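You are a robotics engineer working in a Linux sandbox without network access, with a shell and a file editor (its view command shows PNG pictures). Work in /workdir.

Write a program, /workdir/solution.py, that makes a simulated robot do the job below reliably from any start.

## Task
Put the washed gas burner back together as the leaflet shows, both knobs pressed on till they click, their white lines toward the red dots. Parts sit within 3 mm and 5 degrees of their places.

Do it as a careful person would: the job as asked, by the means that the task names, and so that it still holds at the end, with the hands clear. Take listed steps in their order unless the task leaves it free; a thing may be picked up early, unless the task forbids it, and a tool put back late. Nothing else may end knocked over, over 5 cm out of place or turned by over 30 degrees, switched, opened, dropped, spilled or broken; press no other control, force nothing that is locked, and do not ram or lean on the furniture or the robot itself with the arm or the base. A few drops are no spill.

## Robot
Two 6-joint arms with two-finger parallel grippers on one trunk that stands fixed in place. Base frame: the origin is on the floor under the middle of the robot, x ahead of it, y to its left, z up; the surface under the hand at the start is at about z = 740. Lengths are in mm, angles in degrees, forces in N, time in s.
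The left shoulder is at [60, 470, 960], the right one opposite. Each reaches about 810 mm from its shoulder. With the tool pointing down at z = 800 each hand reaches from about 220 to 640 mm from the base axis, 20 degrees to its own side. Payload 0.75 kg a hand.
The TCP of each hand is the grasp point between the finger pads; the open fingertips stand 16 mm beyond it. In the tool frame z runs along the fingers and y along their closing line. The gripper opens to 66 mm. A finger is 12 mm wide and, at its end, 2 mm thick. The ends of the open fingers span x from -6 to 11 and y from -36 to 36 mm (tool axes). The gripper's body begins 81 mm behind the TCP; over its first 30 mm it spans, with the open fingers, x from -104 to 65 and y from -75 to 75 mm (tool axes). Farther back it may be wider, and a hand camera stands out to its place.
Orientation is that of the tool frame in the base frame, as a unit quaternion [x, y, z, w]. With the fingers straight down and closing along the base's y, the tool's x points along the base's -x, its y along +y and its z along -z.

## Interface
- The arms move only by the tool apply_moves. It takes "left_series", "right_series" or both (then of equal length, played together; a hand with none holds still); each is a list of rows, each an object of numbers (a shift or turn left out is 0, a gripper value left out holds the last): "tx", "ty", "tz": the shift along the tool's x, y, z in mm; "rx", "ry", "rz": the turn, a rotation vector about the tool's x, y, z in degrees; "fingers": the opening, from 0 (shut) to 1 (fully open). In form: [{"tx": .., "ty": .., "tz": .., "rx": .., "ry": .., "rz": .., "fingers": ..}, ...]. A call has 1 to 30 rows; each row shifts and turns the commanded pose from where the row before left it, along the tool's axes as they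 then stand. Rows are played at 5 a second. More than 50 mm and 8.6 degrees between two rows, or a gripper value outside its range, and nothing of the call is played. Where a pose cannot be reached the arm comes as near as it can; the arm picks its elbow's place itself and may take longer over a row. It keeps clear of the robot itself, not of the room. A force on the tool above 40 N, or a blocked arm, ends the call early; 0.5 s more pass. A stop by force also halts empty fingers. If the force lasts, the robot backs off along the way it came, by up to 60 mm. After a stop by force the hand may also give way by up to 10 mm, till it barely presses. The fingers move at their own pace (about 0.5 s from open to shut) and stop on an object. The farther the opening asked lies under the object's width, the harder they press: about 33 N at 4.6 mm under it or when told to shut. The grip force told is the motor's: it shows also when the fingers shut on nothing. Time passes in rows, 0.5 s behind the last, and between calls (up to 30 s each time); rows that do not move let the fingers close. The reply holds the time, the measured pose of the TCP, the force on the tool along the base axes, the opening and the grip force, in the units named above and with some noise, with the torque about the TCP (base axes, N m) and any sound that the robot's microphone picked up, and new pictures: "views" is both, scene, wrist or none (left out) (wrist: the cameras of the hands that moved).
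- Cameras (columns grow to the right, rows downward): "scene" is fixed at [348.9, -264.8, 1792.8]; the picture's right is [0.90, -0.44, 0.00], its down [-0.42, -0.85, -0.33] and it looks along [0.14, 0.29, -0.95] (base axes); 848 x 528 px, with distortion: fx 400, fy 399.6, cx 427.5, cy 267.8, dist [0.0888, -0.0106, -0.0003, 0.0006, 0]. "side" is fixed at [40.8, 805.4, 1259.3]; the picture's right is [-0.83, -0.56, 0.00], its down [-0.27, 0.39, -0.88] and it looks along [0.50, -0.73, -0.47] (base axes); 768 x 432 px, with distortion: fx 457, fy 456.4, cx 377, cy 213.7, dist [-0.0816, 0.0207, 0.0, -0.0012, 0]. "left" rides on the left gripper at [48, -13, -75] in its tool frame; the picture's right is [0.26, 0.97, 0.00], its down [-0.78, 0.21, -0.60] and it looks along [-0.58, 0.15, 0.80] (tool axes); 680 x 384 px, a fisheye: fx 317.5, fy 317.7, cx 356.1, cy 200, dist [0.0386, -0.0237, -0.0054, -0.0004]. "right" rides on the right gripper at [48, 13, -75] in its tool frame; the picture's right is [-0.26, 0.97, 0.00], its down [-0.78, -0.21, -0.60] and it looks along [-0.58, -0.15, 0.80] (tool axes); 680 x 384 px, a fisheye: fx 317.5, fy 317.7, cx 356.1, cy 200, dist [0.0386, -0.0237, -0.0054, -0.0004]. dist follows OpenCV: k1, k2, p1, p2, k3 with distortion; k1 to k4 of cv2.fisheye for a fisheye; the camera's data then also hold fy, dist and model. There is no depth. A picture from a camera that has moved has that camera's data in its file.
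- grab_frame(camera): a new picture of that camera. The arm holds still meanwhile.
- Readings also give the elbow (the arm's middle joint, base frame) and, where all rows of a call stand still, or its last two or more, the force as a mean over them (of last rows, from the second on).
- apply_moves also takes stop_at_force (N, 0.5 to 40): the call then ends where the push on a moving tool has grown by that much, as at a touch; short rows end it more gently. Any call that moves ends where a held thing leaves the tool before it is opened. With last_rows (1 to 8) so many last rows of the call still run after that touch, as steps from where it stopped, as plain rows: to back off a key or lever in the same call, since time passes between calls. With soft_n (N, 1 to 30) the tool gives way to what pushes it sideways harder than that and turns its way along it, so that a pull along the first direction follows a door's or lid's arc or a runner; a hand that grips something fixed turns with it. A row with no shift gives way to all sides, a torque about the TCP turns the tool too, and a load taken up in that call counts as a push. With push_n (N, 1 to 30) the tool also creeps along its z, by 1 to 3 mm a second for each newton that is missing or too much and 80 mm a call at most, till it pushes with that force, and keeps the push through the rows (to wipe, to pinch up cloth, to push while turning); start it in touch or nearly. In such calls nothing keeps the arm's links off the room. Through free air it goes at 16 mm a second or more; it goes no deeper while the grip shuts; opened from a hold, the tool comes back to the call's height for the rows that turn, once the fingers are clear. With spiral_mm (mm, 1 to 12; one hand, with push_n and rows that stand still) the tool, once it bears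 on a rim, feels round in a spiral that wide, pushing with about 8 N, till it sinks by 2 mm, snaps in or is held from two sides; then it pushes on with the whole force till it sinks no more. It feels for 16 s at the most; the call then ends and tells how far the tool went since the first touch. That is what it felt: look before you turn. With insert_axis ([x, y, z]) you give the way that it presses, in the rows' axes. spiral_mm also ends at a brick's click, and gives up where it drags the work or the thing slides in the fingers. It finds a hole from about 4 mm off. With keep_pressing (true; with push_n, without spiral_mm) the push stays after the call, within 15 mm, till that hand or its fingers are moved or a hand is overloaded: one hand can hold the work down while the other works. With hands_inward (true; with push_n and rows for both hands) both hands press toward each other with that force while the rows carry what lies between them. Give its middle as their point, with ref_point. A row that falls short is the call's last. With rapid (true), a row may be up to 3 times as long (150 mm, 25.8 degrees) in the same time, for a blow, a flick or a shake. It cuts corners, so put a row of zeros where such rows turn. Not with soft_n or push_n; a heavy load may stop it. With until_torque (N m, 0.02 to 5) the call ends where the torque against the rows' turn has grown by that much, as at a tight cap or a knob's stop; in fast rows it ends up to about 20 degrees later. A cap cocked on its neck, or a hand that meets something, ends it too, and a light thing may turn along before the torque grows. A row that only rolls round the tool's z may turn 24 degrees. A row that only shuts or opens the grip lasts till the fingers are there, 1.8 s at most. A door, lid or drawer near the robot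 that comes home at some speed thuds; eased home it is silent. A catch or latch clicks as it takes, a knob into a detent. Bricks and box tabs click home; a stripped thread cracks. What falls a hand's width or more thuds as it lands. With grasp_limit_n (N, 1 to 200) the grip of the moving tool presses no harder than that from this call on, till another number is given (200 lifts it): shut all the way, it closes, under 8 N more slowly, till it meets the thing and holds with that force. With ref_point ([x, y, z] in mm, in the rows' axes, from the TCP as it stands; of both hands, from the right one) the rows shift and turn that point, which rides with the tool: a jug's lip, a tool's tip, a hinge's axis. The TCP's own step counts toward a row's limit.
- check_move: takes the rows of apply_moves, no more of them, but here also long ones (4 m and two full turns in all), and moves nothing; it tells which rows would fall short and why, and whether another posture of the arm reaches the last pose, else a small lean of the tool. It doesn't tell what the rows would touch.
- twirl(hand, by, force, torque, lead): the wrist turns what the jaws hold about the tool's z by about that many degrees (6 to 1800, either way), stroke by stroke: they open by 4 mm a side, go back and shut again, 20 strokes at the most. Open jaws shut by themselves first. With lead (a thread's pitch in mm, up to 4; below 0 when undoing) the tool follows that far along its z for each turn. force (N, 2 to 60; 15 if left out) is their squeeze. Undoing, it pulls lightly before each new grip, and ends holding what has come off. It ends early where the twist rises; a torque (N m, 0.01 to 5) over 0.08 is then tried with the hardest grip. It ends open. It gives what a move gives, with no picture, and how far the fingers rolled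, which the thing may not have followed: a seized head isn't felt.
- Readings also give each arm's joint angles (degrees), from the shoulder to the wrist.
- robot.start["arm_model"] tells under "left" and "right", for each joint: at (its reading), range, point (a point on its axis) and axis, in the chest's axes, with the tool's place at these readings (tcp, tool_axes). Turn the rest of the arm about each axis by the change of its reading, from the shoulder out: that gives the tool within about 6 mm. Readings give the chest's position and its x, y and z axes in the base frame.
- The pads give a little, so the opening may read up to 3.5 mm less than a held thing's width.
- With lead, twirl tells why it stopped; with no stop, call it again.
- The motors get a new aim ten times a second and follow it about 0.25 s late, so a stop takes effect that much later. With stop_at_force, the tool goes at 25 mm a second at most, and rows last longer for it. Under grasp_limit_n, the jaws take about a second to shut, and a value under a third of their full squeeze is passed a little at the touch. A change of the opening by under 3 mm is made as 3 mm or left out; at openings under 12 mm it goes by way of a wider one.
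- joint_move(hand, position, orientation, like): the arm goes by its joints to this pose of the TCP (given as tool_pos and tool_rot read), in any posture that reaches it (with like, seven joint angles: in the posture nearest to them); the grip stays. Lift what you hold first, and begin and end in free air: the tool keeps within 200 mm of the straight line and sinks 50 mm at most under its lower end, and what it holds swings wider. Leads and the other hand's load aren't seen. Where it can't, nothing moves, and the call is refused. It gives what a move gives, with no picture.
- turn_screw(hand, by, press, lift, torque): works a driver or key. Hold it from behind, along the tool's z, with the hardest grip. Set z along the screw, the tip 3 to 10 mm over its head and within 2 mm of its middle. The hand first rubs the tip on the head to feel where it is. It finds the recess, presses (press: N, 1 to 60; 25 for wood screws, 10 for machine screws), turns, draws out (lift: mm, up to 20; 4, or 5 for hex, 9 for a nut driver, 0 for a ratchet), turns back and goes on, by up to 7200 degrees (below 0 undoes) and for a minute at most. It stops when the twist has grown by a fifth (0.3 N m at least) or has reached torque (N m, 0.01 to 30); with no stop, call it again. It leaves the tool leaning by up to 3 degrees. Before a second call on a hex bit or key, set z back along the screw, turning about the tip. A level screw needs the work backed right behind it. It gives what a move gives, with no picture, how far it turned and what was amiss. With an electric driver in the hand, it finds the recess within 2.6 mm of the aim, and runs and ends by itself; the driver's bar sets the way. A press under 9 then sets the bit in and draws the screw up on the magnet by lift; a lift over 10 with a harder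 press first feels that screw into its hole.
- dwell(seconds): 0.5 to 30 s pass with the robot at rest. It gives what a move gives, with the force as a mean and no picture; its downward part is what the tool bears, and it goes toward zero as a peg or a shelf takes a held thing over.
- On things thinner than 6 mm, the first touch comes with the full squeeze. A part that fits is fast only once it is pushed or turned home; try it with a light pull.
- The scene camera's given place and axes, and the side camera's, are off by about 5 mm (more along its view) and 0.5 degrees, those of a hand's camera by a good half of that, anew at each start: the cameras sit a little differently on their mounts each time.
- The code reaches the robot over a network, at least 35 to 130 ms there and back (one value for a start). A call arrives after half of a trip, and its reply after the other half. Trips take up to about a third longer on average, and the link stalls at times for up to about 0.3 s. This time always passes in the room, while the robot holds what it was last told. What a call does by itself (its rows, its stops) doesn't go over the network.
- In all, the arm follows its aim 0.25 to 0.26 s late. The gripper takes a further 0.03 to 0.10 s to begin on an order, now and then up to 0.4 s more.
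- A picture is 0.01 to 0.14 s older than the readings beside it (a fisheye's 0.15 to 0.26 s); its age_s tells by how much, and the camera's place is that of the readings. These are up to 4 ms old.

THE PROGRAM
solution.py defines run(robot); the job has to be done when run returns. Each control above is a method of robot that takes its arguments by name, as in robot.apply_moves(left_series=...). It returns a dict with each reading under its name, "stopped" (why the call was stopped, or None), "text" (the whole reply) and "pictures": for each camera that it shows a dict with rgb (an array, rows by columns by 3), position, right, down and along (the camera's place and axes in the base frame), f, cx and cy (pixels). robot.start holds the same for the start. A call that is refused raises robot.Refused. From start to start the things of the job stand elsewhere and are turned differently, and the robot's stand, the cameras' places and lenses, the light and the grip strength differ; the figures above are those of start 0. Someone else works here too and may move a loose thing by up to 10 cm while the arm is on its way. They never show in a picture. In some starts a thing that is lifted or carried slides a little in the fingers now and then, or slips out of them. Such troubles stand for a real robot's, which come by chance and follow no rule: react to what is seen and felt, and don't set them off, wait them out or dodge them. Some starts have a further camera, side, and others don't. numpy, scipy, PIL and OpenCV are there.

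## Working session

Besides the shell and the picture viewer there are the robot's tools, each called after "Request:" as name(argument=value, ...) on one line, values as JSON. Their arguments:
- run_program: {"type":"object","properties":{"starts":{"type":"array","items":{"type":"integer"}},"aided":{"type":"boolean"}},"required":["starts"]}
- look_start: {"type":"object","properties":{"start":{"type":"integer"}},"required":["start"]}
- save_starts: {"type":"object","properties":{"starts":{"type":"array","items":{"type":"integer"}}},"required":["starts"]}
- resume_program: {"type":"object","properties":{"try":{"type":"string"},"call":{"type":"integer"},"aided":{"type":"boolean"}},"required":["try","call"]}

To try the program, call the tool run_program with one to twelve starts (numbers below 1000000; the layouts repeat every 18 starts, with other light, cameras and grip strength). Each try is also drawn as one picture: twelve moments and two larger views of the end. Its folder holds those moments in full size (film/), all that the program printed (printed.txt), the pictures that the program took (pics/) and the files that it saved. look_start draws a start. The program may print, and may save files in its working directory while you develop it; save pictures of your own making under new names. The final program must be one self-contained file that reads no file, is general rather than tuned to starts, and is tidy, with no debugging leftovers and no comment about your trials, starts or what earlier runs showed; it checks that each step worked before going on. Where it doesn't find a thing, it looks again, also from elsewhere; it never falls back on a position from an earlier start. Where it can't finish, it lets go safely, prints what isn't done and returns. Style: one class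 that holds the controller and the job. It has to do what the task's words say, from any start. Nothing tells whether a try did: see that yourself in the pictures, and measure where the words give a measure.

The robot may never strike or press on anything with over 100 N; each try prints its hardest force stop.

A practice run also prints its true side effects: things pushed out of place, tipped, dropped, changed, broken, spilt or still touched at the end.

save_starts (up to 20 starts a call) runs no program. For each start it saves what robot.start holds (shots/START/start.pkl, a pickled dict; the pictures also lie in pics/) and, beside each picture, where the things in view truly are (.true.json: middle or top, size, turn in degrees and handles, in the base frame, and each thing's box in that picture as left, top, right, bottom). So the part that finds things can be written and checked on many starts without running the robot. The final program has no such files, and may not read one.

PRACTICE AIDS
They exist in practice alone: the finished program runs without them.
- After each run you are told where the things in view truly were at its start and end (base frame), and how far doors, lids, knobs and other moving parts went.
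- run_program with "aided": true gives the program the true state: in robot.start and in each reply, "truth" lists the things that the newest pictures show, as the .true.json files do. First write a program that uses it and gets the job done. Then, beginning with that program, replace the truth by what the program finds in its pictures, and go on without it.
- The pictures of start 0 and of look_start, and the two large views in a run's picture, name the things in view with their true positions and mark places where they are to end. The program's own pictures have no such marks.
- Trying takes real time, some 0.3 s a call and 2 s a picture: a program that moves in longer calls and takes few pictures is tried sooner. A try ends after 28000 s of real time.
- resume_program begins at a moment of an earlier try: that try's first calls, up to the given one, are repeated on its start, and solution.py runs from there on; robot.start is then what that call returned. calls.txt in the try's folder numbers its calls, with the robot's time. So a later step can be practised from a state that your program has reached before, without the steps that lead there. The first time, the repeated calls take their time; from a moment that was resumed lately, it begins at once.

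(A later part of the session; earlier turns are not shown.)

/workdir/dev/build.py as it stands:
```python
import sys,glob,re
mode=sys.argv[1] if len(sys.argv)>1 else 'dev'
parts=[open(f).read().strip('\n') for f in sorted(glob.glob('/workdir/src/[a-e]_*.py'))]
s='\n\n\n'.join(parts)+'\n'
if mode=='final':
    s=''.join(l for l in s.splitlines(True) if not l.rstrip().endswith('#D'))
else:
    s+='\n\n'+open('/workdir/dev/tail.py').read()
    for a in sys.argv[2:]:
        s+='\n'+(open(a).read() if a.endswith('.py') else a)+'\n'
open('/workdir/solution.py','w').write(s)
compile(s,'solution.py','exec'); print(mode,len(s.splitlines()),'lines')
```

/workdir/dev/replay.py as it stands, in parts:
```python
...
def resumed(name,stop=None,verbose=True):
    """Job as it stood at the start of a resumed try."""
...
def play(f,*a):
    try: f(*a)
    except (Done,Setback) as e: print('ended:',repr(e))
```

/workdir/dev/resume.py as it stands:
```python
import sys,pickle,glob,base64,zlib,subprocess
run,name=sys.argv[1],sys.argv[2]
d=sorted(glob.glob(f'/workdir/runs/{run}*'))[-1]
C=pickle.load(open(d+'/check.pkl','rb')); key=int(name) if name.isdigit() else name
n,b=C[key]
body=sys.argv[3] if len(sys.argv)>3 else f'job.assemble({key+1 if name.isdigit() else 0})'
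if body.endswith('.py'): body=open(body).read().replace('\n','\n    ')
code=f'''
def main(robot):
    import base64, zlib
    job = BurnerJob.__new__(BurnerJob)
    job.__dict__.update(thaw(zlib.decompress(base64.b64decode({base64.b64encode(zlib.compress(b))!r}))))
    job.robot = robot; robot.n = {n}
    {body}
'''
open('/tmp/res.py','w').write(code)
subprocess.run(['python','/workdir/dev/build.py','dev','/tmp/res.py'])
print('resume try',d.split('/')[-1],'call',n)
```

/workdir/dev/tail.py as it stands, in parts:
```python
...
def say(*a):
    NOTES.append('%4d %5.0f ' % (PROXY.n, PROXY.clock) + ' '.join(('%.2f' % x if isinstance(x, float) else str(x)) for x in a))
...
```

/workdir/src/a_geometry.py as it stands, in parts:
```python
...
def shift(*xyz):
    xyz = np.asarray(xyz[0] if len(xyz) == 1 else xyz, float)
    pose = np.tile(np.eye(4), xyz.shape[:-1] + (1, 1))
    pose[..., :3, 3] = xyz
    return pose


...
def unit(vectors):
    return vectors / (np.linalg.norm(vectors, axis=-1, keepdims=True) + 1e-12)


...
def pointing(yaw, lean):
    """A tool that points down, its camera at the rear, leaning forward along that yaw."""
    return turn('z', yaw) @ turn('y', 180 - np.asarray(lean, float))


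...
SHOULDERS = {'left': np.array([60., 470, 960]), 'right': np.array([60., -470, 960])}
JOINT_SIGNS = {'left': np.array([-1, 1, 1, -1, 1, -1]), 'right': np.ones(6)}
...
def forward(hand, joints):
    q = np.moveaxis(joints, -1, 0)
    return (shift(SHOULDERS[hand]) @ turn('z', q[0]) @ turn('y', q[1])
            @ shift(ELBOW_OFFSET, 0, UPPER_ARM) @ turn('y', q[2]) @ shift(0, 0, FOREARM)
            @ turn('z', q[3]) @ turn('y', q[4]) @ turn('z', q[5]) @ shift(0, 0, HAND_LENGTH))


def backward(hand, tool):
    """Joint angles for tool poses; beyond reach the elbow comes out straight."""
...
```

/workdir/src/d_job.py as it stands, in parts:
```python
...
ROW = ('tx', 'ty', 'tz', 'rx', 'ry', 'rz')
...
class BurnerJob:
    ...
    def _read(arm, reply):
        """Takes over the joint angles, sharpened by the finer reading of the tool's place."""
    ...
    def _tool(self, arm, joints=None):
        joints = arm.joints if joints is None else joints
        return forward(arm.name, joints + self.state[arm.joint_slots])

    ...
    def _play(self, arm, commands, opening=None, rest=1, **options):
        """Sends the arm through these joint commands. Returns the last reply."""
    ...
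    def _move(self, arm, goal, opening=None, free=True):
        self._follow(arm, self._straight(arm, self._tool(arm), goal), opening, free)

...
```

```bash
cd /workdir; dev/x <<'E'
J,M=resumed('007',verbose=False)
orig=J._play
def pl(arm,commands,*a,**k):
    c0=arm.command.copy(); q0=arm.joints.copy()
    r=orig(arm,commands,*a,**k)
    if len(commands)<6:
        f=lambda v:' '.join('%5.2f'%x for x in v)
        print(M.n,'dcmd',f(arm.command-c0),'| dq',f(arm.joints-q0),'| lag',f(arm.command-arm.joints),'| rows',[(round(np.linalg.norm([w[a] for a in ROW[:3]]),1),round(np.linalg.norm([w[a] for a in ROW[3:]]),2)) for w in M.L[M.n][1]['left_series']].__str__().replace('np.float64',''))
    return r
J._play=pl
play(J.assemble,0); print(J.arms[0].joints)
E
```

```text
51 dcmd -1.00  1.40 -1.23  0.65 -0.80 -1.06 | dq -0.75  1.63 -0.78  0.69 -0.69 -1.00 | lag -0.09 -0.54 -0.38 -0.25 -0.21  0.18 | rows [((5.1), (0.68)), ((6.0), (0.47)), ((6.0), (0.47)), ((0.0), (0.0))]
52 dcmd -0.99  2.15 -0.48 -1.15 -1.95  0.55 | dq -0.91  2.16 -0.21 -0.98 -2.30  0.50 | lag -0.17 -0.55 -0.66 -0.42  0.14  0.23 | rows [((0.5), (0.15)), ((9.5), (0.12)), ((9.5), (0.12)), ((0.0), (0.0))]
53 dcmd -0.14  0.00  0.00 -0.06 -0.19  0.00 | dq -0.19  0.05 -0.09  0.01 -0.01  0.00 | lag -0.12 -0.60 -0.57 -0.49 -0.04  0.23 | rows [((0.0), (0.0)), ((1.3), (0.15)), ((0.0), (0.0))]
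54 dcmd  0.34  0.00  0.00  0.01 -0.09  0.00 | dq -0.01  0.10 -0.24  0.01  0.04  0.00 | lag  0.23 -0.70 -0.32 -0.49 -0.17  0.23 | rows [((2.8), (0.3)), ((0.6), (0.11)), ((0.0), (0.0))]
55 dcmd  0.09  0.00  0.00  0.21  0.52  0.00 | dq  0.14  0.01 -0.01 -0.12  0.30 -0.10 | lag  0.18 -0.71 -0.32 -0.17  0.05  0.33 | rows [((1.1), (0.34)), ((0.9), (0.18)), ((0.0), (0.0))]
56 dcmd  0.00  0.00  0.00  0.00  0.00  0.00 | dq -0.01 -0.00  0.00 -0.20  0.00 -0.40 | lag  0.18 -0.71 -0.32  0.03  0.05  0.73 | rows [((0.0), (0.0)), ((0.0), (0.0)), ((0.0), (0.0))]
57 dcmd -0.00 -4.83  0.50  1.16  2.78 -2.89 | dq  0.05 -3.25  0.37  1.30  2.39 -2.00 | lag  0.13 -2.29 -0.19 -0.11  0.43 -0.16 | rows [((11.1), (0.94)), ((7.5), (0.04)), ((15.0), (0.07)), ((7.5), (0.04)), ((0.0), (0.0))]
60 dcmd -0.06  0.29  1.20  0.76 -2.01 -3.52 | dq  0.08  0.43  1.21  0.50 -2.00 -3.30 | lag  0.05 -0.73  0.20 -0.28 -0.42  0.13 | rows [((0.5), (0.14)), ((4.9), (1.85)), ((4.9), (1.85)), ((0.0), (0.0))]
61 dcmd -0.14  0.29  0.24 -0.31 -0.62  0.49 | dq -0.03  0.46  0.09  0.09 -0.69  0.10 | lag -0.06 -0.90  0.34 -0.69 -0.36  0.52 | rows [((0.4), (0.14)), ((3.8), (0.19)), ((0.0), (0.0))]
62 dcmd -0.16  0.00  0.00 -0.03  0.44  0.00 | dq  0.03 -0.01  0.38 -0.60  0.38  0.40 | lag -0.26 -0.89 -0.04 -0.13 -0.30  0.12 | rows [((1.0), (0.3)), ((2.0), (0.25)), ((0.0), (0.0))]
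63 dcmd -0.14 -1.67 -0.56  0.51 -0.62 -0.17 | dq -0.41 -0.11  0.01  0.90 -0.79 -0.40 | lag  0.02 -2.45 -0.60 -0.51 -0.12  0.35 | rows [((17.6), (2.1)), ((3.6), (0.7)), ((0.0), (0.0))]
64 dcmd  0.57 -0.05 -0.24 -0.71  0.77  0.39 | dq  0.40 -0.02 -0.43 -0.79  1.02  0.40 | lag  0.19 -2.48 -0.42 -0.43 -0.37  0.34 | rows [((2.4), (0.26)), ((2.5), (0.52)), ((0.0), (0.0))]
65 dcmd -0.02  0.00  0.00 -0.02 -0.52  0.00 | dq  0.00 -0.05 -0.14 -0.31 -0.41  0.10 | lag  0.16 -2.43 -0.27 -0.14 -0.49  0.24 | rows [((1.0), (0.3)), ((0.7), (0.22)), ((0.0), (0.0))]
66 dcmd -0.41  0.02  0.89  0.55 -0.14 -0.33 | dq -0.10 -0.07  0.57  0.70 -0.43 -0.10 | lag -0.14 -2.34  0.04 -0.29 -0.19  0.01 | rows [((5.3), (0.62)), ((3.2), (0.55)), ((0.0), (0.0))]
67 dcmd -0.10  0.00  0.00 -0.19 -0.10  0.00 | dq -0.08 -0.02 -0.03 -0.10  0.08 -0.20 | lag -0.16 -2.33  0.07 -0.38 -0.38  0.21 | rows [((0.4), (0.16)), ((1.0), (0.1)), ((0.0), (0.0))]
68 dcmd  0.00  3.83  1.04 -1.48 -3.15  2.18 | dq  0.21  1.44  0.77 -1.49 -3.03  2.50 | lag -0.38  0.06  0.34 -0.38 -0.49 -0.11 | rows [((13.6), (1.34)), ((13.5), (0.08)), ((13.6), (0.07)), ((0.0), (0.0))]
69 dcmd  0.05 -4.81 -2.54  2.15  5.00 -3.17 | dq -0.30 -2.01 -1.73  1.80  4.65 -3.20 | lag -0.03 -2.74 -0.47 -0.03 -0.14 -0.08 | rows [((32.2), (3.23)), ((13.4), (0.72)), ((13.4), (0.72)), ((0.0), (0.0))]
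71 dcmd -0.81 -1.11  3.54  2.27 -4.67 -1.87 | dq -0.84 -1.26  2.62  2.48 -4.23 -2.10 | lag  0.00 -2.58  0.45 -0.23 -0.59  0.15 | rows [((4.7), (0.46)), ((2.7), (1.62)), ((2.7), (1.62)), ((0.0), (0.0))]
72 dcmd  0.33  2.09  0.46 -0.63 -0.77  0.77 | dq  0.23  0.32  0.54 -0.69 -0.98  0.70 | lag  0.10 -0.81  0.37 -0.18 -0.38  0.22 | rows [((15.2), (1.47)), ((3.8), (0.09)), ((3.8), (0.09)), ((0.0), (0.0))]
73 dcmd -0.50  0.27 -0.78  0.37  0.51 -0.25 | dq -0.45  0.09  0.02  0.21  0.01 -0.20 | lag  0.06 -0.64 -0.42 -0.02  0.12  0.17 | rows [((5.3), (0.52)), ((3.3), (0.52)), ((0.0), (0.0))]
74 dcmd  0.55  0.18 -0.09  0.00  0.20  0.27 | dq  0.33  0.04  0.00  0.19  0.10  0.40 | lag  0.28 -0.50 -0.52 -0.20  0.23  0.04 | rows [((3.0), (0.18)), ((2.7), (0.24)), ((0.0), (0.0))]
75 dcmd -0.41  0.00  0.00 -0.03 -0.37  0.00 | dq  0.01  0.05 -0.01 -0.00  0.01  0.00 | lag -0.14 -0.54 -0.52 -0.23 -0.16  0.04 | rows [((2.8), (0.33)), ((1.1), (0.1)), ((0.0), (0.0))]
76 dcmd -0.12  0.00  0.00 -0.04 -0.10  0.00 | dq -0.22  0.12 -0.01  0.09 -0.01 -0.40 | lag -0.03 -0.66 -0.51 -0.36 -0.25  0.44 | rows [((0.0), (0.0)), ((1.2), (0.11)), ((0.0), (0.0))]
77 dcmd  0.35  0.00  0.00  0.01 -0.12  0.00 | dq  0.22  0.22 -0.17  0.01  0.31  0.10 | lag  0.10 -0.88 -0.34 -0.36 -0.69  0.34 | rows [((3.0), (0.3)), ((0.8), (0.15)), ((0.0), (0.0))]
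78 dcmd -0.37 -1.36  0.60 -0.29 -0.21  0.01 | dq  0.01 -0.01  0.00 -0.30 -0.20  0.20 | lag -0.28 -2.24  0.26 -0.35 -0.70  0.15 | rows [((8.7), (0.67)), ((2.8), (0.43)), ((0.0), (0.0))]
79 dcmd -0.00  3.85  0.95 -1.42 -3.00  2.14 | dq -0.13  2.01  0.91 -1.31 -3.09  1.60 | lag -0.15 -0.41  0.30 -0.47 -0.61  0.69 | rows [((15.2), (1.45)), ((12.6), (0.07)), ((12.6), (0.07)), ((0.0), (0.0))]
80 dcmd  0.02 -1.08 -0.39  0.20  0.05 -0.46 | dq -0.01  0.01 -0.01  0.02 -0.02  0.00 | lag -0.12 -1.50 -0.08 -0.29 -0.53  0.23 | rows [((13.6), (1.31)), ((0.0), (0.0))]
81 dcmd  0.00  0.00  0.00  0.00  0.00  0.00 | dq -0.06 -0.02  0.00  0.09 -0.09 -0.10 | lag -0.06 -1.48 -0.08 -0.38 -0.44  0.33 | rows [((0.0), (0.0)), ((0.0), (0.0))]
82 dcmd  1.15 -5.46  3.03  0.66  2.26  0.02 | dq  0.79 -4.91  3.27  0.39  1.48  0.00 | lag  0.29 -2.03 -0.32 -0.11  0.34  0.35 | rows [((5.5), (0.41)), ((8.0), (0.02)), ((16.0), (0.05)), ((8.0), (0.03)), ((0.0), (0.0))]
ended: Setback('the mixer tube is not where it was seen')
[ -24.56   26.77  108.07   22.22   53.9  -115.6 ]
```

```bash
cd /workdir; cat > /tmp/b.py <<'E'
arm = job.arms[0]
job._move(arm, shift(0, 0, 40) @ job._tool(arm))
f = lambda v: ' '.join('%6.2f' % x for x in v)
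q0 = arm.joints.copy(); c0 = arm.command.copy()
def rep(tag, r):
    say(tag, 'cmd', f(arm.command - c0), '| q', f(np.array(r['left_joint angles'])[[0, 1, 3, 4, 5, 6]] * JOINT_SIGNS['left'] - q0.round(1)), '| tcp', r['left_tool_pos'], r['left_elbow'], r['left_contact_force'], r['left_moment'])
for k in range(8): rep('dwell', robot.dwell(seconds=0.7))
for k in range(14): rep('zero', job._play(arm, []))
for k in range(5): rep('zero8', job._play(arm, [], rest=8))
for j, d, n in ((4, 0.06, 16), (4, -0.06, 20), (0, 0.04, 16), (0, -0.04, 20)):
    for k in range(n): rep('j%d' % j, job._play(arm, [arm.command + d * np.eye(6)[j]], rest=0))
E
python dev/resume.py 007 0 /tmp/b.py
```

```text
dev 1284 lines
resume try 007_start0 call 83
```

Request:
resume_program(try="007_start0", call=83)

```text
start 0: the program ran to its end; ended at 298 s after 100 calls; force stops 0; side effects: none; picture: runs/008_start0/film.png
truly, at the start (base frame, mm): boiling ring middle [526.0, 70.0, 791.0], turned -91.0 degrees; drip bowl middle [590.0, 328.0, 752.0], turned 6.0 degrees; mixer tube middle [437.0, 372.0, 755.0], turned 122.0 degrees; mixer tube middle [580.0, 477.0, 755.0], turned -45.0 degrees; burner head middle [414.0, 266.0, 770.0], turned 167.0 degrees; flame ring middle [448.0, -206.0, 750.0], turned -90.0 degrees; burner crown middle [512.0, -294.0, 757.0], turned -177.0 degrees; burner cap middle [398.0, -317.0, 752.0], turned 37.0 degrees; pan prong middle [578.0, -202.0, 790.0], turned -90.0 degrees; pan prong middle [638.0, -202.0, 790.0], turned -90.0 degrees; pan prong middle [578.0, -302.0, 790.0], turned -90.0 degrees; pan prong middle [638.0, -302.0, 790.0], turned -90.0 degrees; gas knob middle [367.0, 447.0, 756.0], turned 42.0 degrees; gas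 knob middle [455.0, 425.0, 756.0], turned -88.0 degrees; cream prong tray middle [523.0, -261.0, 751.0], turned -90.0 degrees; cream bowl tray middle [501.0, 352.0, 746.0], turned -88.0 degrees
truly, at the end (base frame, mm): boiling ring middle [526.0, 70.0, 791.0], turned -91.0 degrees; drip bowl middle [545.0, 69.0, 819.0], turned 6.0 degrees; mixer tube middle [437.0, 372.0, 755.0], turned 122.0 degrees; mixer tube middle [580.0, 477.0, 755.0], turned -45.0 degrees; burner head middle [414.0, 266.0, 770.0], turned 167.0 degrees; flame ring middle [448.0, -206.0, 750.0], turned -90.0 degrees; burner crown middle [512.0, -294.0, 757.0], turned -177.0 degrees; burner cap middle [398.0, -317.0, 752.0], turned 37.0 degrees; pan prong middle [578.0, -202.0, 790.0], turned -90.0 degrees; pan prong middle [638.0, -202.0, 790.0], turned -90.0 degrees; pan prong middle [578.0, -302.0, 790.0], turned -90.0 degrees; pan prong middle [638.0, -302.0, 790.0], turned -90.0 degrees; gas knob middle [367.0, 447.0, 756.0], turned 42.0 degrees; gas knob middle [455.0, 425.0, 756.0], turned -88.0 degrees; cream bowl tray middle [501.0, 352.0, 746.0], turned -88.0 degrees; burner leaflet middle [831.0, 126.0, 873.0], turned -79.0 degrees
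```

```bash
cd /workdir; cat $(ls -d runs/* | tail -1)/notes.txt | cut -c12-220 | sed 's/  */ /g'
```

```text
 move left 4 miss [2.07 0.1 1.2 ] dq [ 0.09 0.4 -1.05 0.4 0.91 -0.6 ] mid [ 0.14 -1.28 -0.67 -0.19 0.19 0.27]
dwell cmd 0.00 0.00 0.00 0.00 0.00 0.00 | q 0.00 -0.10 0.00 0.00 0.00 0.00 | tcp [528.0, 155.5, 900.9] [249.0, 373.0, 1179.9] [2.1, -1.4, -4.1] [-0.1, -0.13, 0.08]
dwell cmd 0.00 0.00 0.00 0.00 0.00 0.00 | q 0.00 -0.10 0.00 0.00 0.00 0.00 | tcp [528.3, 155.4, 901.4] [249.0, 373.0, 1179.9] [2.9, -1.3, -4.6] [-0.09, -0.08, 0.08]
dwell cmd 0.00 0.00 0.00 0.00 0.00 0.00 | q 0.00 -0.10 -0.10 0.00 0.00 0.00 | tcp [528.6, 155.3, 901.9] [249.0, 373.0, 1179.9] [1.5, -0.9, -5.2] [-0.06, -0.1, 0.08]
dwell cmd 0.00 0.00 0.00 0.00 0.00 0.00 | q 0.00 -0.20 -0.10 0.00 0.00 0.00 | tcp [528.8, 155.2, 902.4] [249.0, 373.0, 1179.9] [3.5, -1.2, -4.7] [-0.04, -0.11, 0.07]
dwell cmd 0.00 0.00 0.00 0.00 0.00 0.00 | q 0.00 -0.20 -0.10 0.10 0.00 0.00 | tcp [528.8, 155.2, 903.0] [249.0, 373.0, 1179.9] [2.9, -1.9, -4.5] [-0.09, -0.12, 0.04]
dwell cmd 0.00 0.00 0.00 0.00 0.00 0.00 | q 0.00 -0.20 -0.20 0.10 0.00 0.00 | tcp [528.9, 155.2, 903.5] [249.0, 373.0, 1179.9] [3.3, -1.7, -3.5] [-0.07, -0.07, 0.03]
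dwell cmd 0.00 0.00 0.00 0.00 0.00 0.00 | q 0.00 -0.30 -0.20 0.10 0.10 0.00 | tcp [528.9, 155.0, 903.8] [249.0, 373.0, 1181.0] [3.2, -1.0, -3.6] [-0.06, -0.05, 0.09]
dwell cmd 0.00 0.00 0.00 0.00 0.00 0.00 | q 0.00 -0.30 -0.20 0.10 0.10 0.00 | tcp [529.0, 155.0, 904.2] [248.0, 373.1, 1181.0] [3.3, -1.8, -3.3] [-0.04, -0.06, 0.06]
zero cmd 0.00 0.00 0.00 0.00 0.00 0.00 | q 0.00 -0.30 -0.20 0.10 0.10 0.00 | tcp [529.2, 155.0, 904.8] [248.0, 373.1, 1181.0] [3.2, -2.3, -3.2] [-0.08, -0.06, 0.02]
zero cmd 0.00 0.00 0.00 0.00 0.00 0.00 | q 0.00 -0.40 -0.20 0.10 0.10 0.00 | tcp [529.3, 155.0, 905.0] [247.8, 374.0, 1180.8] [2.4, -0.9, -2.9] [-0.04, -0.09, 0.05]
zero cmd 0.00 0.00 0.00 0.00 0.00 0.00 | q 0.00 -0.40 -0.20 0.10 0.10 0.00 | tcp [529.3, 154.9, 905.3] [247.8, 374.0, 1180.8] [3.0, -2.0, -3.4] [-0.06, -0.08, 0.06]
zero cmd 0.00 0.00 0.00 0.00 0.00 0.00 | q 0.00 -0.40 -0.30 0.10 0.10 0.00 | tcp [529.4, 154.9, 905.3] [247.8, 374.0, 1180.8] [3.6, -0.8, -3.1] [-0.04, -0.09, 0.04]
zero cmd 0.00 0.00 0.00 0.00 0.00 0.00 | q 0.00 -0.40 -0.30 0.10 0.10 0.00 | tcp [529.4, 154.9, 905.5] [247.8, 374.0, 1180.8] [3.1, -1.6, -2.1] [-0.05, -0.08, 0.04]
zero cmd 0.00 0.00 0.00 0.00 0.00 0.00 | q 0.00 -0.40 -0.30 0.10 0.10 0.00 | tcp [529.5, 154.9, 905.7] [247.8, 374.0, 1180.8] [3.4, -1.2, -3.6] [-0.05, -0.05, 0.02]
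zero cmd 0.00 0.00 0.00 0.00 0.00 0.00 | q 0.00 -0.40 -0.30 0.10 0.10 0.00 | tcp [529.5, 155.1, 906.1] [247.8, 374.0, 1180.8] [2.5, -1.1, -2.9] [-0.05, -0.02, 0.03]
zero cmd 0.00 0.00 0.00 0.00 0.00 0.00 | q 0.00 -0.50 -0.30 0.10 0.10 0.00 | tcp [529.5, 155.1, 906.3] [247.8, 374.0, 1180.8] [3.4, -2.2, -2.8] [-0.07, -0.02, 0.03]
zero cmd 0.00 0.00 0.00 0.00 0.00 0.00 | q 0.00 -0.50 -0.30 0.10 0.10 0.00 | tcp [529.6, 155.1, 906.4] [247.8, 374.0, 1180.8] [3.6, -2.1, -1.9] [-0.06, -0.07, 0.0]
zero cmd 0.00 0.00 0.00 0.00 0.00 0.00 | q 0.00 -0.50 -0.30 0.10 0.10 0.00 | tcp [529.6, 155.0, 906.6] [247.8, 374.0, 1180.8] [2.5, -1.0, -2.5] [-0.05, -0.05, 0.05]
zero cmd 0.00 0.00 0.00 0.00 0.00 0.00 | q 0.00 -0.50 -0.30 0.10 0.10 0.00 | tcp [529.5, 154.8, 906.8] [247.8, 374.0, 1180.8] [3.9, -1.8, -2.4] [-0.06, -0.06, 0.02]
zero cmd 0.00 0.00 0.00 0.00 0.00 0.00 | q 0.00 -0.50 -0.30 0.10 0.10 0.00 | tcp [529.6, 154.8, 907.0] [247.8, 374.0, 1180.8] [2.7, -0.8, -2.5] [-0.04, -0.06, 0.02]
zero cmd 0.00 0.00 0.00 0.00 0.00 0.00 | q 0.00 -0.50 -0.30 0.10 0.10 0.00 | tcp [529.6, 154.8, 907.2] [247.9, 374.1, 1182.3] [2.8, -1.8, -2.2] [-0.05, -0.06, 0.0]
zero cmd 0.00 0.00 0.00 0.00 0.00 0.00 | q 0.00 -0.50 -0.30 0.10 0.10 0.00 | tcp [529.6, 154.8, 907.3] [247.9, 374.1, 1182.3] [2.0, -1.5, -1.5] [-0.02, -0.04, 0.01]
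zero8 cmd 0.00 0.00 0.00 0.00 0.00 0.00 | q 0.00 -0.60 -0.30 0.10 0.10 0.00 | tcp [529.7, 154.9, 907.8] [247.9, 374.1, 1182.3] [3.6, -1.0, -1.8] [-0.07, -0.06, 0.03]
zero8 cmd 0.00 0.00 0.00 0.00 0.00 0.00 | q 0.00 -0.60 -0.30 0.10 0.10 0.00 | tcp [529.8, 154.9, 908.2] [247.0, 374.1, 1182.0] [3.0, -1.7, -2.2] [-0.07, 0.02, 0.01]
zero8 cmd 0.00 0.00 0.00 0.00 0.00 0.00 | q 0.00 -0.70 -0.40 0.10 0.10 0.00 | tcp [529.9, 155.0, 908.4] [247.0, 374.1, 1182.0] [2.3, -2.3, -1.8] [0.0, -0.01, 0.0]
zero8 cmd 0.00 0.00 0.00 0.00 0.00 0.00 | q 0.00 -0.70 -0.40 0.10 0.10 0.00 | tcp [530.0, 154.9, 908.8] [247.0, 374.1, 1182.0] [2.4, -1.1, -1.4] [-0.03, -0.02, 0.03]
zero8 cmd 0.00 0.00 0.00 0.00 0.00 0.00 | q 0.00 -0.70 -0.40 0.10 0.10 0.00 | tcp [529.9, 154.9, 909.2] [247.0, 374.1, 1182.0] [2.3, -1.8, -0.7] [-0.02, -0.04, 0.0]
j4 cmd 0.00 0.00 0.00 0.00 0.06 0.00 | q 0.00 -0.70 -0.40 0.10 0.10 0.00 | tcp [529.9, 154.9, 909.3] [247.0, 374.1, 1182.0] [2.9, -0.3, -1.6] [-0.02, 0.0, 0.01]
j4 cmd 0.00 0.00 0.00 0.00 0.12 0.00 | q 0.00 -0.70 -0.40 0.10 0.10 0.00 | tcp [530.0, 155.0, 909.4] [247.0, 374.1, 1182.0] [7.2, -4.0, 0.8] [0.09, 0.17, -0.02]
j4 cmd 0.00 0.00 0.00 0.00 0.18 0.00 | q 0.00 -0.80 -0.30 0.10 0.10 0.00 | tcp [529.9, 155.0, 909.4] [247.0, 374.1, 1182.0] [8.2, -4.0, 0.1] [0.08, 0.1, -0.08]
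j4 cmd 0.00 0.00 0.00 0.00 0.24 0.00 | q 0.00 -0.80 -0.30 0.10 0.10 0.00 | tcp [529.9, 155.0, 909.4] [247.0, 374.1, 1182.0] [7.0, -3.4, 0.0] [0.06, 0.11, -0.06]
j4 cmd 0.00 0.00 0.00 0.00 0.30 0.00 | q 0.00 -0.80 -0.30 0.10 -0.10 0.00 | tcp [530.2, 155.0, 909.4] [247.0, 374.1, 1182.0] [8.0, -3.4, 0.9] [0.15, 0.13, -0.05]
j4 cmd 0.00 0.00 0.00 0.00 0.36 0.00 | q 0.00 -0.80 -0.30 0.10 -0.10 0.00 | tcp [530.1, 155.1, 909.4] [247.0, 374.1, 1182.0] [7.1, -4.0, 0.1] [0.12, 0.15, -0.07]
j4 cmd 0.00 0.00 0.00 0.00 0.42 0.00 | q 0.10 -0.80 -0.20 -0.50 0.30 0.70 | tcp [528.7, 154.8, 909.3] [247.0, 375.1, 1181.9] [2.2, -0.9, -0.6] [0.03, -0.16, 0.06]
j4 cmd 0.00 0.00 0.00 0.00 0.48 0.00 | q 0.10 -0.80 -0.20 -0.50 0.30 0.70 | tcp [528.7, 154.9, 909.3] [247.0, 375.1, 1181.9] [2.2, -2.0, -0.8] [0.02, -0.15, 0.07]
j4 cmd 0.00 0.00 0.00 0.00 0.54 0.00 | q 0.10 -0.80 -0.20 -0.50 0.30 0.70 | tcp [528.7, 154.9, 909.4] [247.1, 375.1, 1182.9] [2.7, -2.5, -0.5] [0.06, -0.07, 0.07]
j4 cmd 0.00 0.00 0.00 0.00 0.60 0.00 | q 0.10 -0.80 -0.10 -0.50 0.30 0.80 | tcp [528.3, 155.0, 909.0] [247.1, 375.1, 1182.9] [8.1, -4.0, 0.1] [0.1, -0.01, -0.03]
j4 cmd 0.00 0.00 0.00 0.00 0.66 0.00 | q 0.10 -0.80 0.00 -0.50 0.30 0.80 | tcp [528.2, 155.1, 909.0] [247.1, 375.1, 1182.9] [7.9, -4.1, -0.6] [0.06, 0.02, -0.04]
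j4 cmd 0.00 0.00 0.00 0.00 0.72 0.00 | q 0.10 -0.80 0.00 -0.60 0.30 0.90 | tcp [528.1, 155.0, 908.8] [247.1, 375.1, 1182.9] [6.5, -3.5, 0.2] [0.11, 0.13, -0.08]
j4 cmd 0.00 0.00 0.00 0.00 0.78 0.00 | q 0.10 -0.90 0.10 -0.60 0.30 0.90 | tcp [527.7, 155.3, 908.1] [247.1, 375.1, 1182.9] [8.4, -4.0, 0.1] [0.06, 0.16, -0.06]
j4 cmd 0.00 0.00 0.00 0.00 0.84 0.00 | q 0.10 -0.90 0.40 -0.60 0.20 0.90 | tcp [526.9, 155.6, 906.9] [247.1, 375.1, 1182.9] [8.9, -6.1, -1.0] [0.08, 0.13, -0.07]
j4 cmd 0.00 0.00 0.00 0.00 0.90 0.00 | q 0.10 -0.90 0.40 -0.60 0.20 0.90 | tcp [526.8, 155.6, 906.9] [247.1, 375.1, 1182.9] [8.5, -4.0, -1.8] [0.08, 0.1, -0.08]
j4 cmd 0.00 0.00 0.00 0.00 0.96 0.00 | q 0.10 -0.90 0.40 -0.40 0.60 0.70 | tcp [525.8, 156.6, 906.5] [247.1, 375.1, 1182.9] [-1.1, 0.0, -2.3] [-0.11, -0.12, 0.07]
j4 cmd 0.00 0.00 0.00 0.00 0.90 0.00 | q 0.10 -0.90 0.40 -0.40 0.60 0.70 | tcp [525.8, 156.5, 906.7] [247.1, 375.1, 1182.9] [-3.1, 1.2, -1.8] [-0.1, -0.13, 0.07]
j4 cmd 0.00 0.00 0.00 0.00 0.84 0.00 | q 0.10 -0.90 0.40 -0.40 0.60 0.70 | tcp [525.9, 156.5, 906.9] [247.1, 375.1, 1182.9] [-2.7, 1.4, -2.0] [-0.1, -0.15, 0.06]
j4 cmd 0.00 0.00 0.00 0.00 0.78 0.00 | q 0.10 -0.90 0.10 -0.30 0.80 0.60 | tcp [526.3, 156.4, 908.2] [247.1, 375.1, 1182.9] [-5.4, 3.1, -1.7] [-0.06, -0.09, 0.08]
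j4 cmd 0.00 0.00 0.00 0.00 0.72 0.00 | q 0.10 -0.90 0.00 -0.30 0.80 0.60 | tcp [526.5, 156.3, 908.5] [247.1, 375.1, 1182.9] [-5.7, 2.8, -3.0] [-0.11, -0.11, 0.06]
j4 cmd 0.00 0.00 0.00 0.00 0.66 0.00 | q 0.10 -0.90 -0.20 -0.30 1.00 0.40 | tcp [527.3, 155.8, 910.0] [247.1, 375.1, 1182.9] [-4.4, 2.0, -1.2] [-0.05, -0.04, 0.01]
j4 cmd 0.00 0.00 0.00 0.00 0.60 0.00 | q 0.10 -0.90 -0.20 -0.30 0.80 0.50 | tcp [527.8, 155.7, 910.2] [247.1, 375.1, 1182.9] [2.9, -0.7, -0.3] [0.06, 0.14, -0.03]
j4 cmd 0.00 0.00 0.00 0.00 0.54 0.00 | q 0.10 -0.90 -0.20 -0.30 0.80 0.50 | tcp [527.8, 155.7, 910.2] [247.1, 375.1, 1182.9] [1.3, -1.7, 0.4] [0.04, 0.11, -0.04]
j4 cmd 0.00 0.00 0.00 0.00 0.48 0.00 | q 0.10 -0.90 -0.20 -0.20 0.40 0.40 | tcp [529.2, 155.5, 910.6] [247.1, 375.1, 1182.9] [3.7, -1.0, 0.1] [0.01, 0.2, -0.05]
j4 cmd 0.00 0.00 0.00 0.00 0.42 0.00 | q 0.10 -0.90 -0.20 -0.20 0.30 0.40 | tcp [529.2, 155.5, 910.6] [247.1, 375.1, 1182.9] [3.0, -1.5, 0.8] [-0.02, 0.14, -0.06]
j4 cmd 0.00 0.00 0.00 0.00 0.36 0.00 | q 0.10 -0.90 -0.20 -0.20 0.30 0.40 | tcp [529.2, 155.6, 910.6] [247.1, 375.1, 1182.9] [3.7, -0.9, -0.1] [0.0, 0.19, -0.07]
j4 cmd 0.00 0.00 0.00 0.00 0.30 0.00 | q 0.10 -0.90 -0.20 -0.20 0.30 0.40 | tcp [529.2, 155.6, 910.6] [247.1, 375.1, 1182.9] [2.7, -1.3, 0.1] [-0.02, 0.13, -0.05]
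j4 cmd 0.00 0.00 0.00 0.00 0.24 0.00 | q 0.10 -0.90 -0.20 -0.20 0.30 0.40 | tcp [529.2, 155.6, 910.6] [247.1, 375.1, 1182.9] [2.0, -0.8, 0.4] [0.01, 0.16, -0.03]
j4 cmd 0.00 0.00 0.00 0.00 0.18 0.00 | q 0.10 -1.00 -0.20 -0.20 0.00 0.50 | tcp [530.1, 155.6, 910.8] [245.9, 375.2, 1183.0] [4.5, -2.2, 0.3] [0.07, 0.13, -0.06]
j4 cmd 0.00 0.00 0.00 0.00 0.12 0.00 | q 0.10 -1.00 -0.20 -0.20 0.00 0.50 | tcp [530.1, 155.6, 910.8] [245.9, 375.2, 1183.0] [5.2, -1.7, -1.2] [0.06, 0.13, -0.05]
j4 cmd 0.00 0.00 0.00 0.00 0.06 0.00 | q 0.10 -1.00 -0.10 -0.20 0.00 0.50 | tcp [530.0, 155.6, 910.7] [245.9, 375.2, 1183.0] [4.4, -2.0, 0.2] [0.05, 0.11, 0.0]
j4 cmd 0.00 0.00 0.00 0.00 0.00 0.00 | q 0.10 -1.00 -0.10 -0.20 0.00 0.50 | tcp [530.0, 155.7, 910.7] [245.9, 375.2, 1183.0] [4.3, -2.6, 0.2] [0.05, 0.12, -0.06]
j4 cmd 0.00 0.00 0.00 0.00 -0.06 0.00 | q 0.10 -1.00 -0.10 -0.20 0.00 0.50 | tcp [529.9, 155.7, 910.7] [245.9, 375.2, 1183.0] [4.2, -1.7, 0.7] [0.07, 0.14, -0.04]
j4 cmd 0.00 0.00 0.00 0.00 -0.12 0.00 | q 0.10 -1.00 -0.10 -0.20 -0.30 0.50 | tcp [531.1, 155.3, 911.0] [245.9, 375.2, 1183.0] [5.8, -1.9, 0.4] [0.05, 0.15, -0.08]
j4 cmd 0.00 0.00 0.00 0.00 -0.18 0.00 | q 0.10 -1.00 -0.10 -0.20 -0.30 0.50 | tcp [531.1, 155.3, 910.9] [245.9, 375.2, 1183.0] [4.9, -3.1, 0.3] [0.03, 0.11, -0.08]
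j4 cmd 0.00 0.00 0.00 0.00 -0.24 0.00 | q 0.10 -1.00 -0.10 -0.20 -0.30 0.50 | tcp [531.1, 155.3, 910.9] [245.9, 375.2, 1183.0] [4.7, -2.4, -0.5] [0.05, 0.13, -0.02]
j0 cmd 0.04 0.00 0.00 0.00 -0.24 0.00 | q 0.10 -1.00 -0.10 -0.20 -0.30 0.50 | tcp [531.0, 155.4, 910.9] [245.9, 375.2, 1183.0] [3.1, -2.3, -0.5] [0.01, 0.1, 0.0]
j0 cmd 0.08 0.00 0.00 0.00 -0.24 0.00 | q 0.10 -1.00 0.00 -0.20 -0.30 0.70 | tcp [531.0, 155.4, 910.9] [245.9, 375.2, 1183.0] [3.9, -1.6, -0.5] [0.03, -0.05, 0.01]
j0 cmd 0.12 0.00 0.00 0.00 -0.24 0.00 | q 0.10 -1.00 0.00 -0.20 -0.30 0.70 | tcp [531.0, 155.5, 910.9] [245.9, 375.2, 1183.0] [3.8, -2.5, 0.6] [0.07, 0.03, -0.06]
j0 cmd 0.16 0.00 0.00 0.00 -0.24 0.00 | q 0.10 -1.00 0.00 -0.20 -0.30 0.70 | tcp [530.9, 155.5, 910.9] [245.9, 375.2, 1183.0] [4.2, -1.5, 0.1] [0.07, 0.08, -0.04]
j0 cmd 0.20 0.00 0.00 0.00 -0.24 0.00 | q 0.20 -1.00 0.00 -0.20 -0.30 0.80 | tcp [531.4, 156.6, 911.0] [246.1, 376.0, 1182.9] [-1.1, 0.5, -0.9] [0.01, -0.1, 0.04]
j0 cmd 0.24 0.00 0.00 0.00 -0.24 0.00 | q 0.20 -1.00 0.00 -0.30 -0.30 0.80 | tcp [531.5, 156.6, 911.0] [246.1, 376.0, 1182.9] [-0.3, 0.0, -1.0] [0.01, -0.11, 0.01]
j0 cmd 0.28 0.00 0.00 0.00 -0.24 0.00 | q 0.30 -1.00 0.00 0.00 -0.30 0.30 | tcp [531.7, 157.0, 910.6] [246.1, 376.0, 1182.9] [0.0, -0.1, -0.7] [-0.02, 0.0, -0.02]
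j0 cmd 0.32 0.00 0.00 0.00 -0.24 0.00 | q 0.30 -1.00 0.00 0.00 -0.30 0.30 | tcp [531.8, 157.0, 910.7] [246.1, 376.0, 1182.9] [0.0, 0.4, 0.4] [-0.05, 0.05, 0.0]
j0 cmd 0.36 0.00 0.00 0.00 -0.24 0.00 | q 0.30 -1.00 0.00 0.00 -0.30 0.30 | tcp [531.8, 157.0, 910.7] [246.1, 376.0, 1182.9] [1.3, 0.0, -0.4] [0.01, 0.11, -0.01]
j0 cmd 0.40 0.00 0.00 0.00 -0.24 0.00 | q 0.30 -1.00 0.00 0.00 -0.30 0.30 | tcp [532.3, 157.6, 910.9] [247.1, 376.0, 1182.7] [1.0, 0.1, 0.0] [0.03, 0.04, -0.04]
j0 cmd 0.44 0.00 0.00 0.00 -0.24 0.00 | q 0.40 -1.00 0.00 0.00 -0.30 0.30 | tcp [532.7, 158.1, 911.0] [247.1, 376.0, 1182.7] [-0.2, -0.3, -0.4] [0.01, 0.0, 0.0]
j0 cmd 0.48 0.00 0.00 0.00 -0.24 0.00 | q 0.40 -1.00 0.00 0.00 -0.30 0.30 | tcp [532.6, 158.3, 910.9] [247.1, 376.0, 1182.7] [1.1, 0.1, -0.5] [0.03, 0.0, 0.02]
j0 cmd 0.52 0.00 0.00 0.00 -0.24 0.00 | q 0.50 -1.00 -0.10 0.00 -0.30 0.40 | tcp [533.2, 159.1, 910.9] [247.1, 376.0, 1182.7] [-0.4, -0.3, -1.1] [0.01, -0.06, -0.01]
j0 cmd 0.56 0.00 0.00 0.00 -0.24 0.00 | q 0.50 -1.00 -0.10 0.00 -0.30 0.40 | tcp [533.2, 159.1, 910.9] [247.1, 376.0, 1182.7] [-0.9, 0.7, -0.2] [0.0, -0.05, 0.0]
j0 cmd 0.60 0.00 0.00 0.00 -0.24 0.00 | q 0.50 -1.00 -0.10 0.00 -0.30 0.40 | tcp [533.2, 159.1, 911.0] [247.1, 376.0, 1182.7] [-2.6, 0.9, -0.9] [-0.04, -0.17, 0.09]
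j0 cmd 0.64 0.00 0.00 0.00 -0.24 0.00 | q 0.50 -1.00 -0.10 0.00 -0.30 0.40 | tcp [533.2, 159.2, 911.0] [247.1, 376.0, 1182.7] [-3.2, -0.3, -1.1] [-0.09, -0.15, 0.07]
j0 cmd 0.60 0.00 0.00 0.00 -0.24 0.00 | q 0.50 -1.00 -0.10 0.00 -0.30 0.40 | tcp [533.3, 159.2, 911.1] [247.1, 376.0, 1182.7] [-2.4, 0.9, -0.9] [0.01, -0.14, 0.12]
j0 cmd 0.56 0.00 0.00 0.00 -0.24 0.00 | q 0.50 -1.00 -0.10 0.00 -0.30 0.40 | tcp [533.3, 159.2, 911.2] [247.1, 376.0, 1182.7] [-2.6, 0.5, -1.5] [-0.09, -0.12, 0.11]
j0 cmd 0.52 0.00 0.00 0.00 -0.24 0.00 | q 0.50 -1.00 -0.10 0.00 -0.30 0.40 | tcp [533.3, 159.2, 911.3] [247.1, 376.0, 1182.7] [-2.3, -0.2, -2.2] [-0.06, -0.15, 0.1]
j0 cmd 0.48 0.00 0.00 0.00 -0.24 0.00 | q 0.50 -1.00 -0.10 0.00 -0.20 0.40 | tcp [533.4, 159.2, 911.4] [247.1, 376.0, 1182.7] [-2.8, 0.9, -0.8] [-0.05, -0.1, 0.07]
j0 cmd 0.44 0.00 0.00 0.00 -0.24 0.00 | q 0.50 -1.00 -0.10 0.00 -0.20 0.40 | tcp [533.4, 159.2, 911.4] [247.1, 376.0, 1182.7] [-1.4, 1.0, -1.5] [-0.04, -0.12, 0.07]
j0 cmd 0.40 0.00 0.00 0.00 -0.24 0.00 | q 0.50 -1.00 -0.10 0.00 -0.20 0.40 | tcp [533.1, 159.0, 911.3] [247.0, 377.1, 1183.0] [2.3, -1.2, 0.3] [0.0, -0.04, 0.01]
j0 cmd 0.36 0.00 0.00 0.00 -0.24 0.00 | q 0.50 -1.00 -0.10 0.00 -0.20 0.30 | tcp [533.1, 159.0, 911.4] [247.0, 377.1, 1183.0] [-2.7, 0.2, 0.0] [-0.09, -0.09, 0.07]
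j0 cmd 0.32 0.00 0.00 0.00 -0.24 0.00 | q 0.50 -1.10 -0.10 0.00 -0.20 0.30 | tcp [533.1, 159.0, 911.4] [247.0, 377.1, 1183.0] [2.2, -0.7, -0.9] [-0.02, 0.01, 0.01]
j0 cmd 0.28 0.00 0.00 0.00 -0.24 0.00 | q 0.50 -1.10 -0.10 0.00 -0.20 0.30 | tcp [533.1, 159.0, 911.4] [247.0, 377.1, 1183.0] [2.5, -1.2, 0.1] [-0.05, -0.01, 0.01]
j0 cmd 0.24 0.00 0.00 0.00 -0.24 0.00 | q 0.50 -1.10 -0.10 0.10 -0.20 0.20 | tcp [533.1, 159.0, 911.4] [247.0, 377.1, 1183.0] [-3.1, 1.1, -0.8] [-0.11, -0.03, 0.07]
j0 cmd 0.20 0.00 0.00 0.00 -0.24 0.00 | q 0.50 -1.10 -0.20 0.10 -0.20 0.20 | tcp [533.2, 159.0, 911.5] [247.0, 376.1, 1183.0] [-2.1, 1.1, -1.0] [-0.06, -0.05, 0.03]
j0 cmd 0.16 0.00 0.00 0.00 -0.24 0.00 | q 0.40 -1.10 -0.20 0.10 -0.20 0.00 | tcp [532.5, 158.0, 911.6] [247.0, 376.1, 1183.0] [-2.9, 1.6, -1.5] [-0.06, 0.0, 0.02]
j0 cmd 0.12 0.00 0.00 0.00 -0.24 0.00 | q 0.20 -1.10 -0.20 0.10 -0.20 0.00 | tcp [532.0, 157.0, 911.6] [246.0, 376.2, 1183.1] [3.2, -1.5, 0.1] [-0.01, 0.15, -0.05]
j0 cmd 0.08 0.00 0.00 0.00 -0.24 0.00 | q 0.20 -1.10 -0.20 0.10 -0.20 0.00 | tcp [531.9, 157.0, 911.6] [245.9, 376.0, 1184.2] [4.2, -1.1, 0.4] [-0.01, 0.18, -0.04]
j0 cmd 0.04 0.00 0.00 0.00 -0.24 0.00 | q 0.20 -1.10 -0.10 0.10 -0.40 0.00 | tcp [532.4, 156.9, 911.7] [245.9, 376.0, 1184.2] [4.9, -1.8, -0.1] [0.03, 0.18, -0.06]
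j0 cmd 0.00 0.00 0.00 0.00 -0.24 0.00 | q 0.20 -1.10 -0.10 -0.40 -0.40 0.60 | tcp [532.0, 155.8, 912.3] [245.9, 376.0, 1184.2] [5.8, -2.3, 1.6] [-0.03, 0.1, -0.03]
j0 cmd -0.04 0.00 0.00 0.00 -0.24 0.00 | q 0.20 -1.10 -0.10 -0.20 -0.60 0.30 | tcp [532.3, 156.2, 911.9] [245.9, 376.0, 1184.2] [1.2, -0.2, -0.3] [-0.07, -0.02, 0.0]
j0 cmd -0.08 0.00 0.00 0.00 -0.24 0.00 | q 0.10 -1.10 0.00 -0.20 -0.60 0.30 | tcp [531.7, 155.4, 911.8] [245.9, 374.9, 1184.0] [6.9, -2.4, 1.0] [0.01, 0.12, -0.04]
j0 cmd -0.12 0.00 0.00 0.00 -0.24 0.00 | q 0.10 -1.10 0.00 -0.20 -0.60 0.30 | tcp [531.6, 155.3, 911.8] [245.9, 374.9, 1184.0] [5.7, -1.5, 1.8] [-0.03, 0.19, -0.04]
j0 cmd -0.16 0.00 0.00 0.00 -0.24 0.00 | q 0.10 -1.10 0.00 -0.20 -0.60 0.30 | tcp [531.4, 155.2, 911.9] [245.9, 374.9, 1184.0] [4.4, -2.0, 0.1] [0.01, 0.15, -0.06]
```

```bash
cd /workdir; cat > /tmp/b.py <<'E'
arm = job.arms[0]
f = lambda v: ' '.join('%5.2f' % x for x in v)
job._move(arm, shift(0, 0, 60) @ job._tool(arm))
def jm(q):
    T = forward(arm.name, q); like = np.insert(q * JOINT_SIGNS[arm.name], 2, 0)
    r = robot.joint_move(hand=arm.name, position=T[:3, 3].tolist(), orientation=Rotation.from_matrix(T[:3, :3]).as_quat().tolist(), like=like.tolist())
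    job._read(arm, r); arm.command = q; return r
c0 = arm.joints.round(1)
for j, d, n in ((4, 0, 1), (4, 0.1, 9), (4, -0.1, 12), (0, 0.06, 9), (0, -0.06, 10)):
    for k in range(n):
        r = jm((arm.command if d else c0) + d * np.eye(6)[j]); say('jm', f(arm.command - c0), '|', f(arm.joints - c0))
def raw(step):
    T = forward(arm.name, arm.command); job._play(arm, [backward(arm.name, shift(step) @ T)], rest=0)
for (x, y, yaw, lean) in ((545, 80, -38, 20), (407, 120, 10, 10), (600, 10, -30, 42), (440, 370, 60, 20)):
    goal = shift(x, y, 885) @ pointing(yaw, lean)
    tang = unit(np.cross((0, 0, 1), goal[:3, 3] - SHOULDERS['left']))
    for slant, dz in ((0, 3), (1, 3), (1, 4.5)):
        out = []
        for rep in range(2):
            n = 6; s = slant * (1, -1)[rep]
            way = lambda k: goal[:3, 3] + (0, 0, dz * k) + s * tang * 1.5 * max(k - 1, 0)
            job._move(arm, shift(way(n + 3) - goal[:3, 3]) @ goal)
            job._move(arm, shift(way(n) - goal[:3, 3]) @ goal)
            es = []
            for k in range(n - 1, -2, -1):
                raw(way(k) - job._tool(arm)[:3, 3]); e = job._tool(arm)[:3, 3] - way(k)
                es.append('%4.1f %4.1f %4.1f' % (e @ np.cross(tang, (0, 0, 1)), e @ tang, e[2]))
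            say('RES', x, slant, dz, ' | '.join(es))
E
python dev/resume.py 007 0 /tmp/b.py
```

```text
dev 1301 lines
resume try 007_start0 call 83
```

Request:
resume_program(try="007_start0", call=83)

```text
start 0: the program ran to its end; ended at 454 s after 258 calls; force stops 0; side effects: none; picture: runs/009_start0/film.png
truly, at the start (base frame, mm): boiling ring middle [526.0, 70.0, 791.0], turned -91.0 degrees; drip bowl middle [590.0, 328.0, 752.0], turned 6.0 degrees; mixer tube middle [437.0, 372.0, 755.0], turned 122.0 degrees; mixer tube middle [580.0, 477.0, 755.0], turned -45.0 degrees; burner head middle [414.0, 266.0, 770.0], turned 167.0 degrees; flame ring middle [448.0, -206.0, 750.0], turned -90.0 degrees; burner crown middle [512.0, -294.0, 757.0], turned -177.0 degrees; burner cap middle [398.0, -317.0, 752.0], turned 37.0 degrees; pan prong middle [578.0, -202.0, 790.0], turned -90.0 degrees; pan prong middle [638.0, -202.0, 790.0], turned -90.0 degrees; pan prong middle [578.0, -302.0, 790.0], turned -90.0 degrees; pan prong middle [638.0, -302.0, 790.0], turned -90.0 degrees; gas knob middle [367.0, 447.0, 756.0], turned 42.0 degrees; gas knob middle [455.0, 425.0, 756.0], turned -88.0 degrees; cream prong tray middle [523.0, -261.0, 751.0], turned -90.0 degrees; cream bowl tray middle [501.0, 352.0, 746.0], turned -88.0 degrees
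truly, at the end (base frame, mm): boiling ring middle [526.0, 70.0, 791.0], turned -91.0 degrees; drip bowl middle [545.0, 69.0, 819.0], turned 6.0 degrees; mixer tube middle [437.0, 372.0, 755.0], turned 122.0 degrees; mixer tube middle [580.0, 477.0, 755.0], turned -45.0 degrees; burner head middle [414.0, 266.0, 770.0], turned 167.0 degrees; flame ring middle [448.0, -206.0, 750.0], turned -90.0 degrees; burner crown middle [512.0, -294.0, 757.0], turned -177.0 degrees; burner cap middle [398.0, -317.0, 752.0], turned 37.0 degrees; pan prong middle [578.0, -202.0, 790.0], turned -90.0 degrees; pan prong middle [638.0, -202.0, 790.0], turned -90.0 degrees; pan prong middle [578.0, -302.0, 790.0], turned -90.0 degrees; pan prong middle [638.0, -302.0, 790.0], turned -90.0 degrees; gas knob middle [367.0, 447.0, 756.0], turned 42.0 degrees; gas knob middle [455.0, 425.0, 756.0], turned -88.0 degrees; cream bowl tray middle [501.0, 352.0, 746.0], turned -88.0 degrees; swirl ring middle [640.0, -630.0, 754.0], turned -90.0 degrees
```

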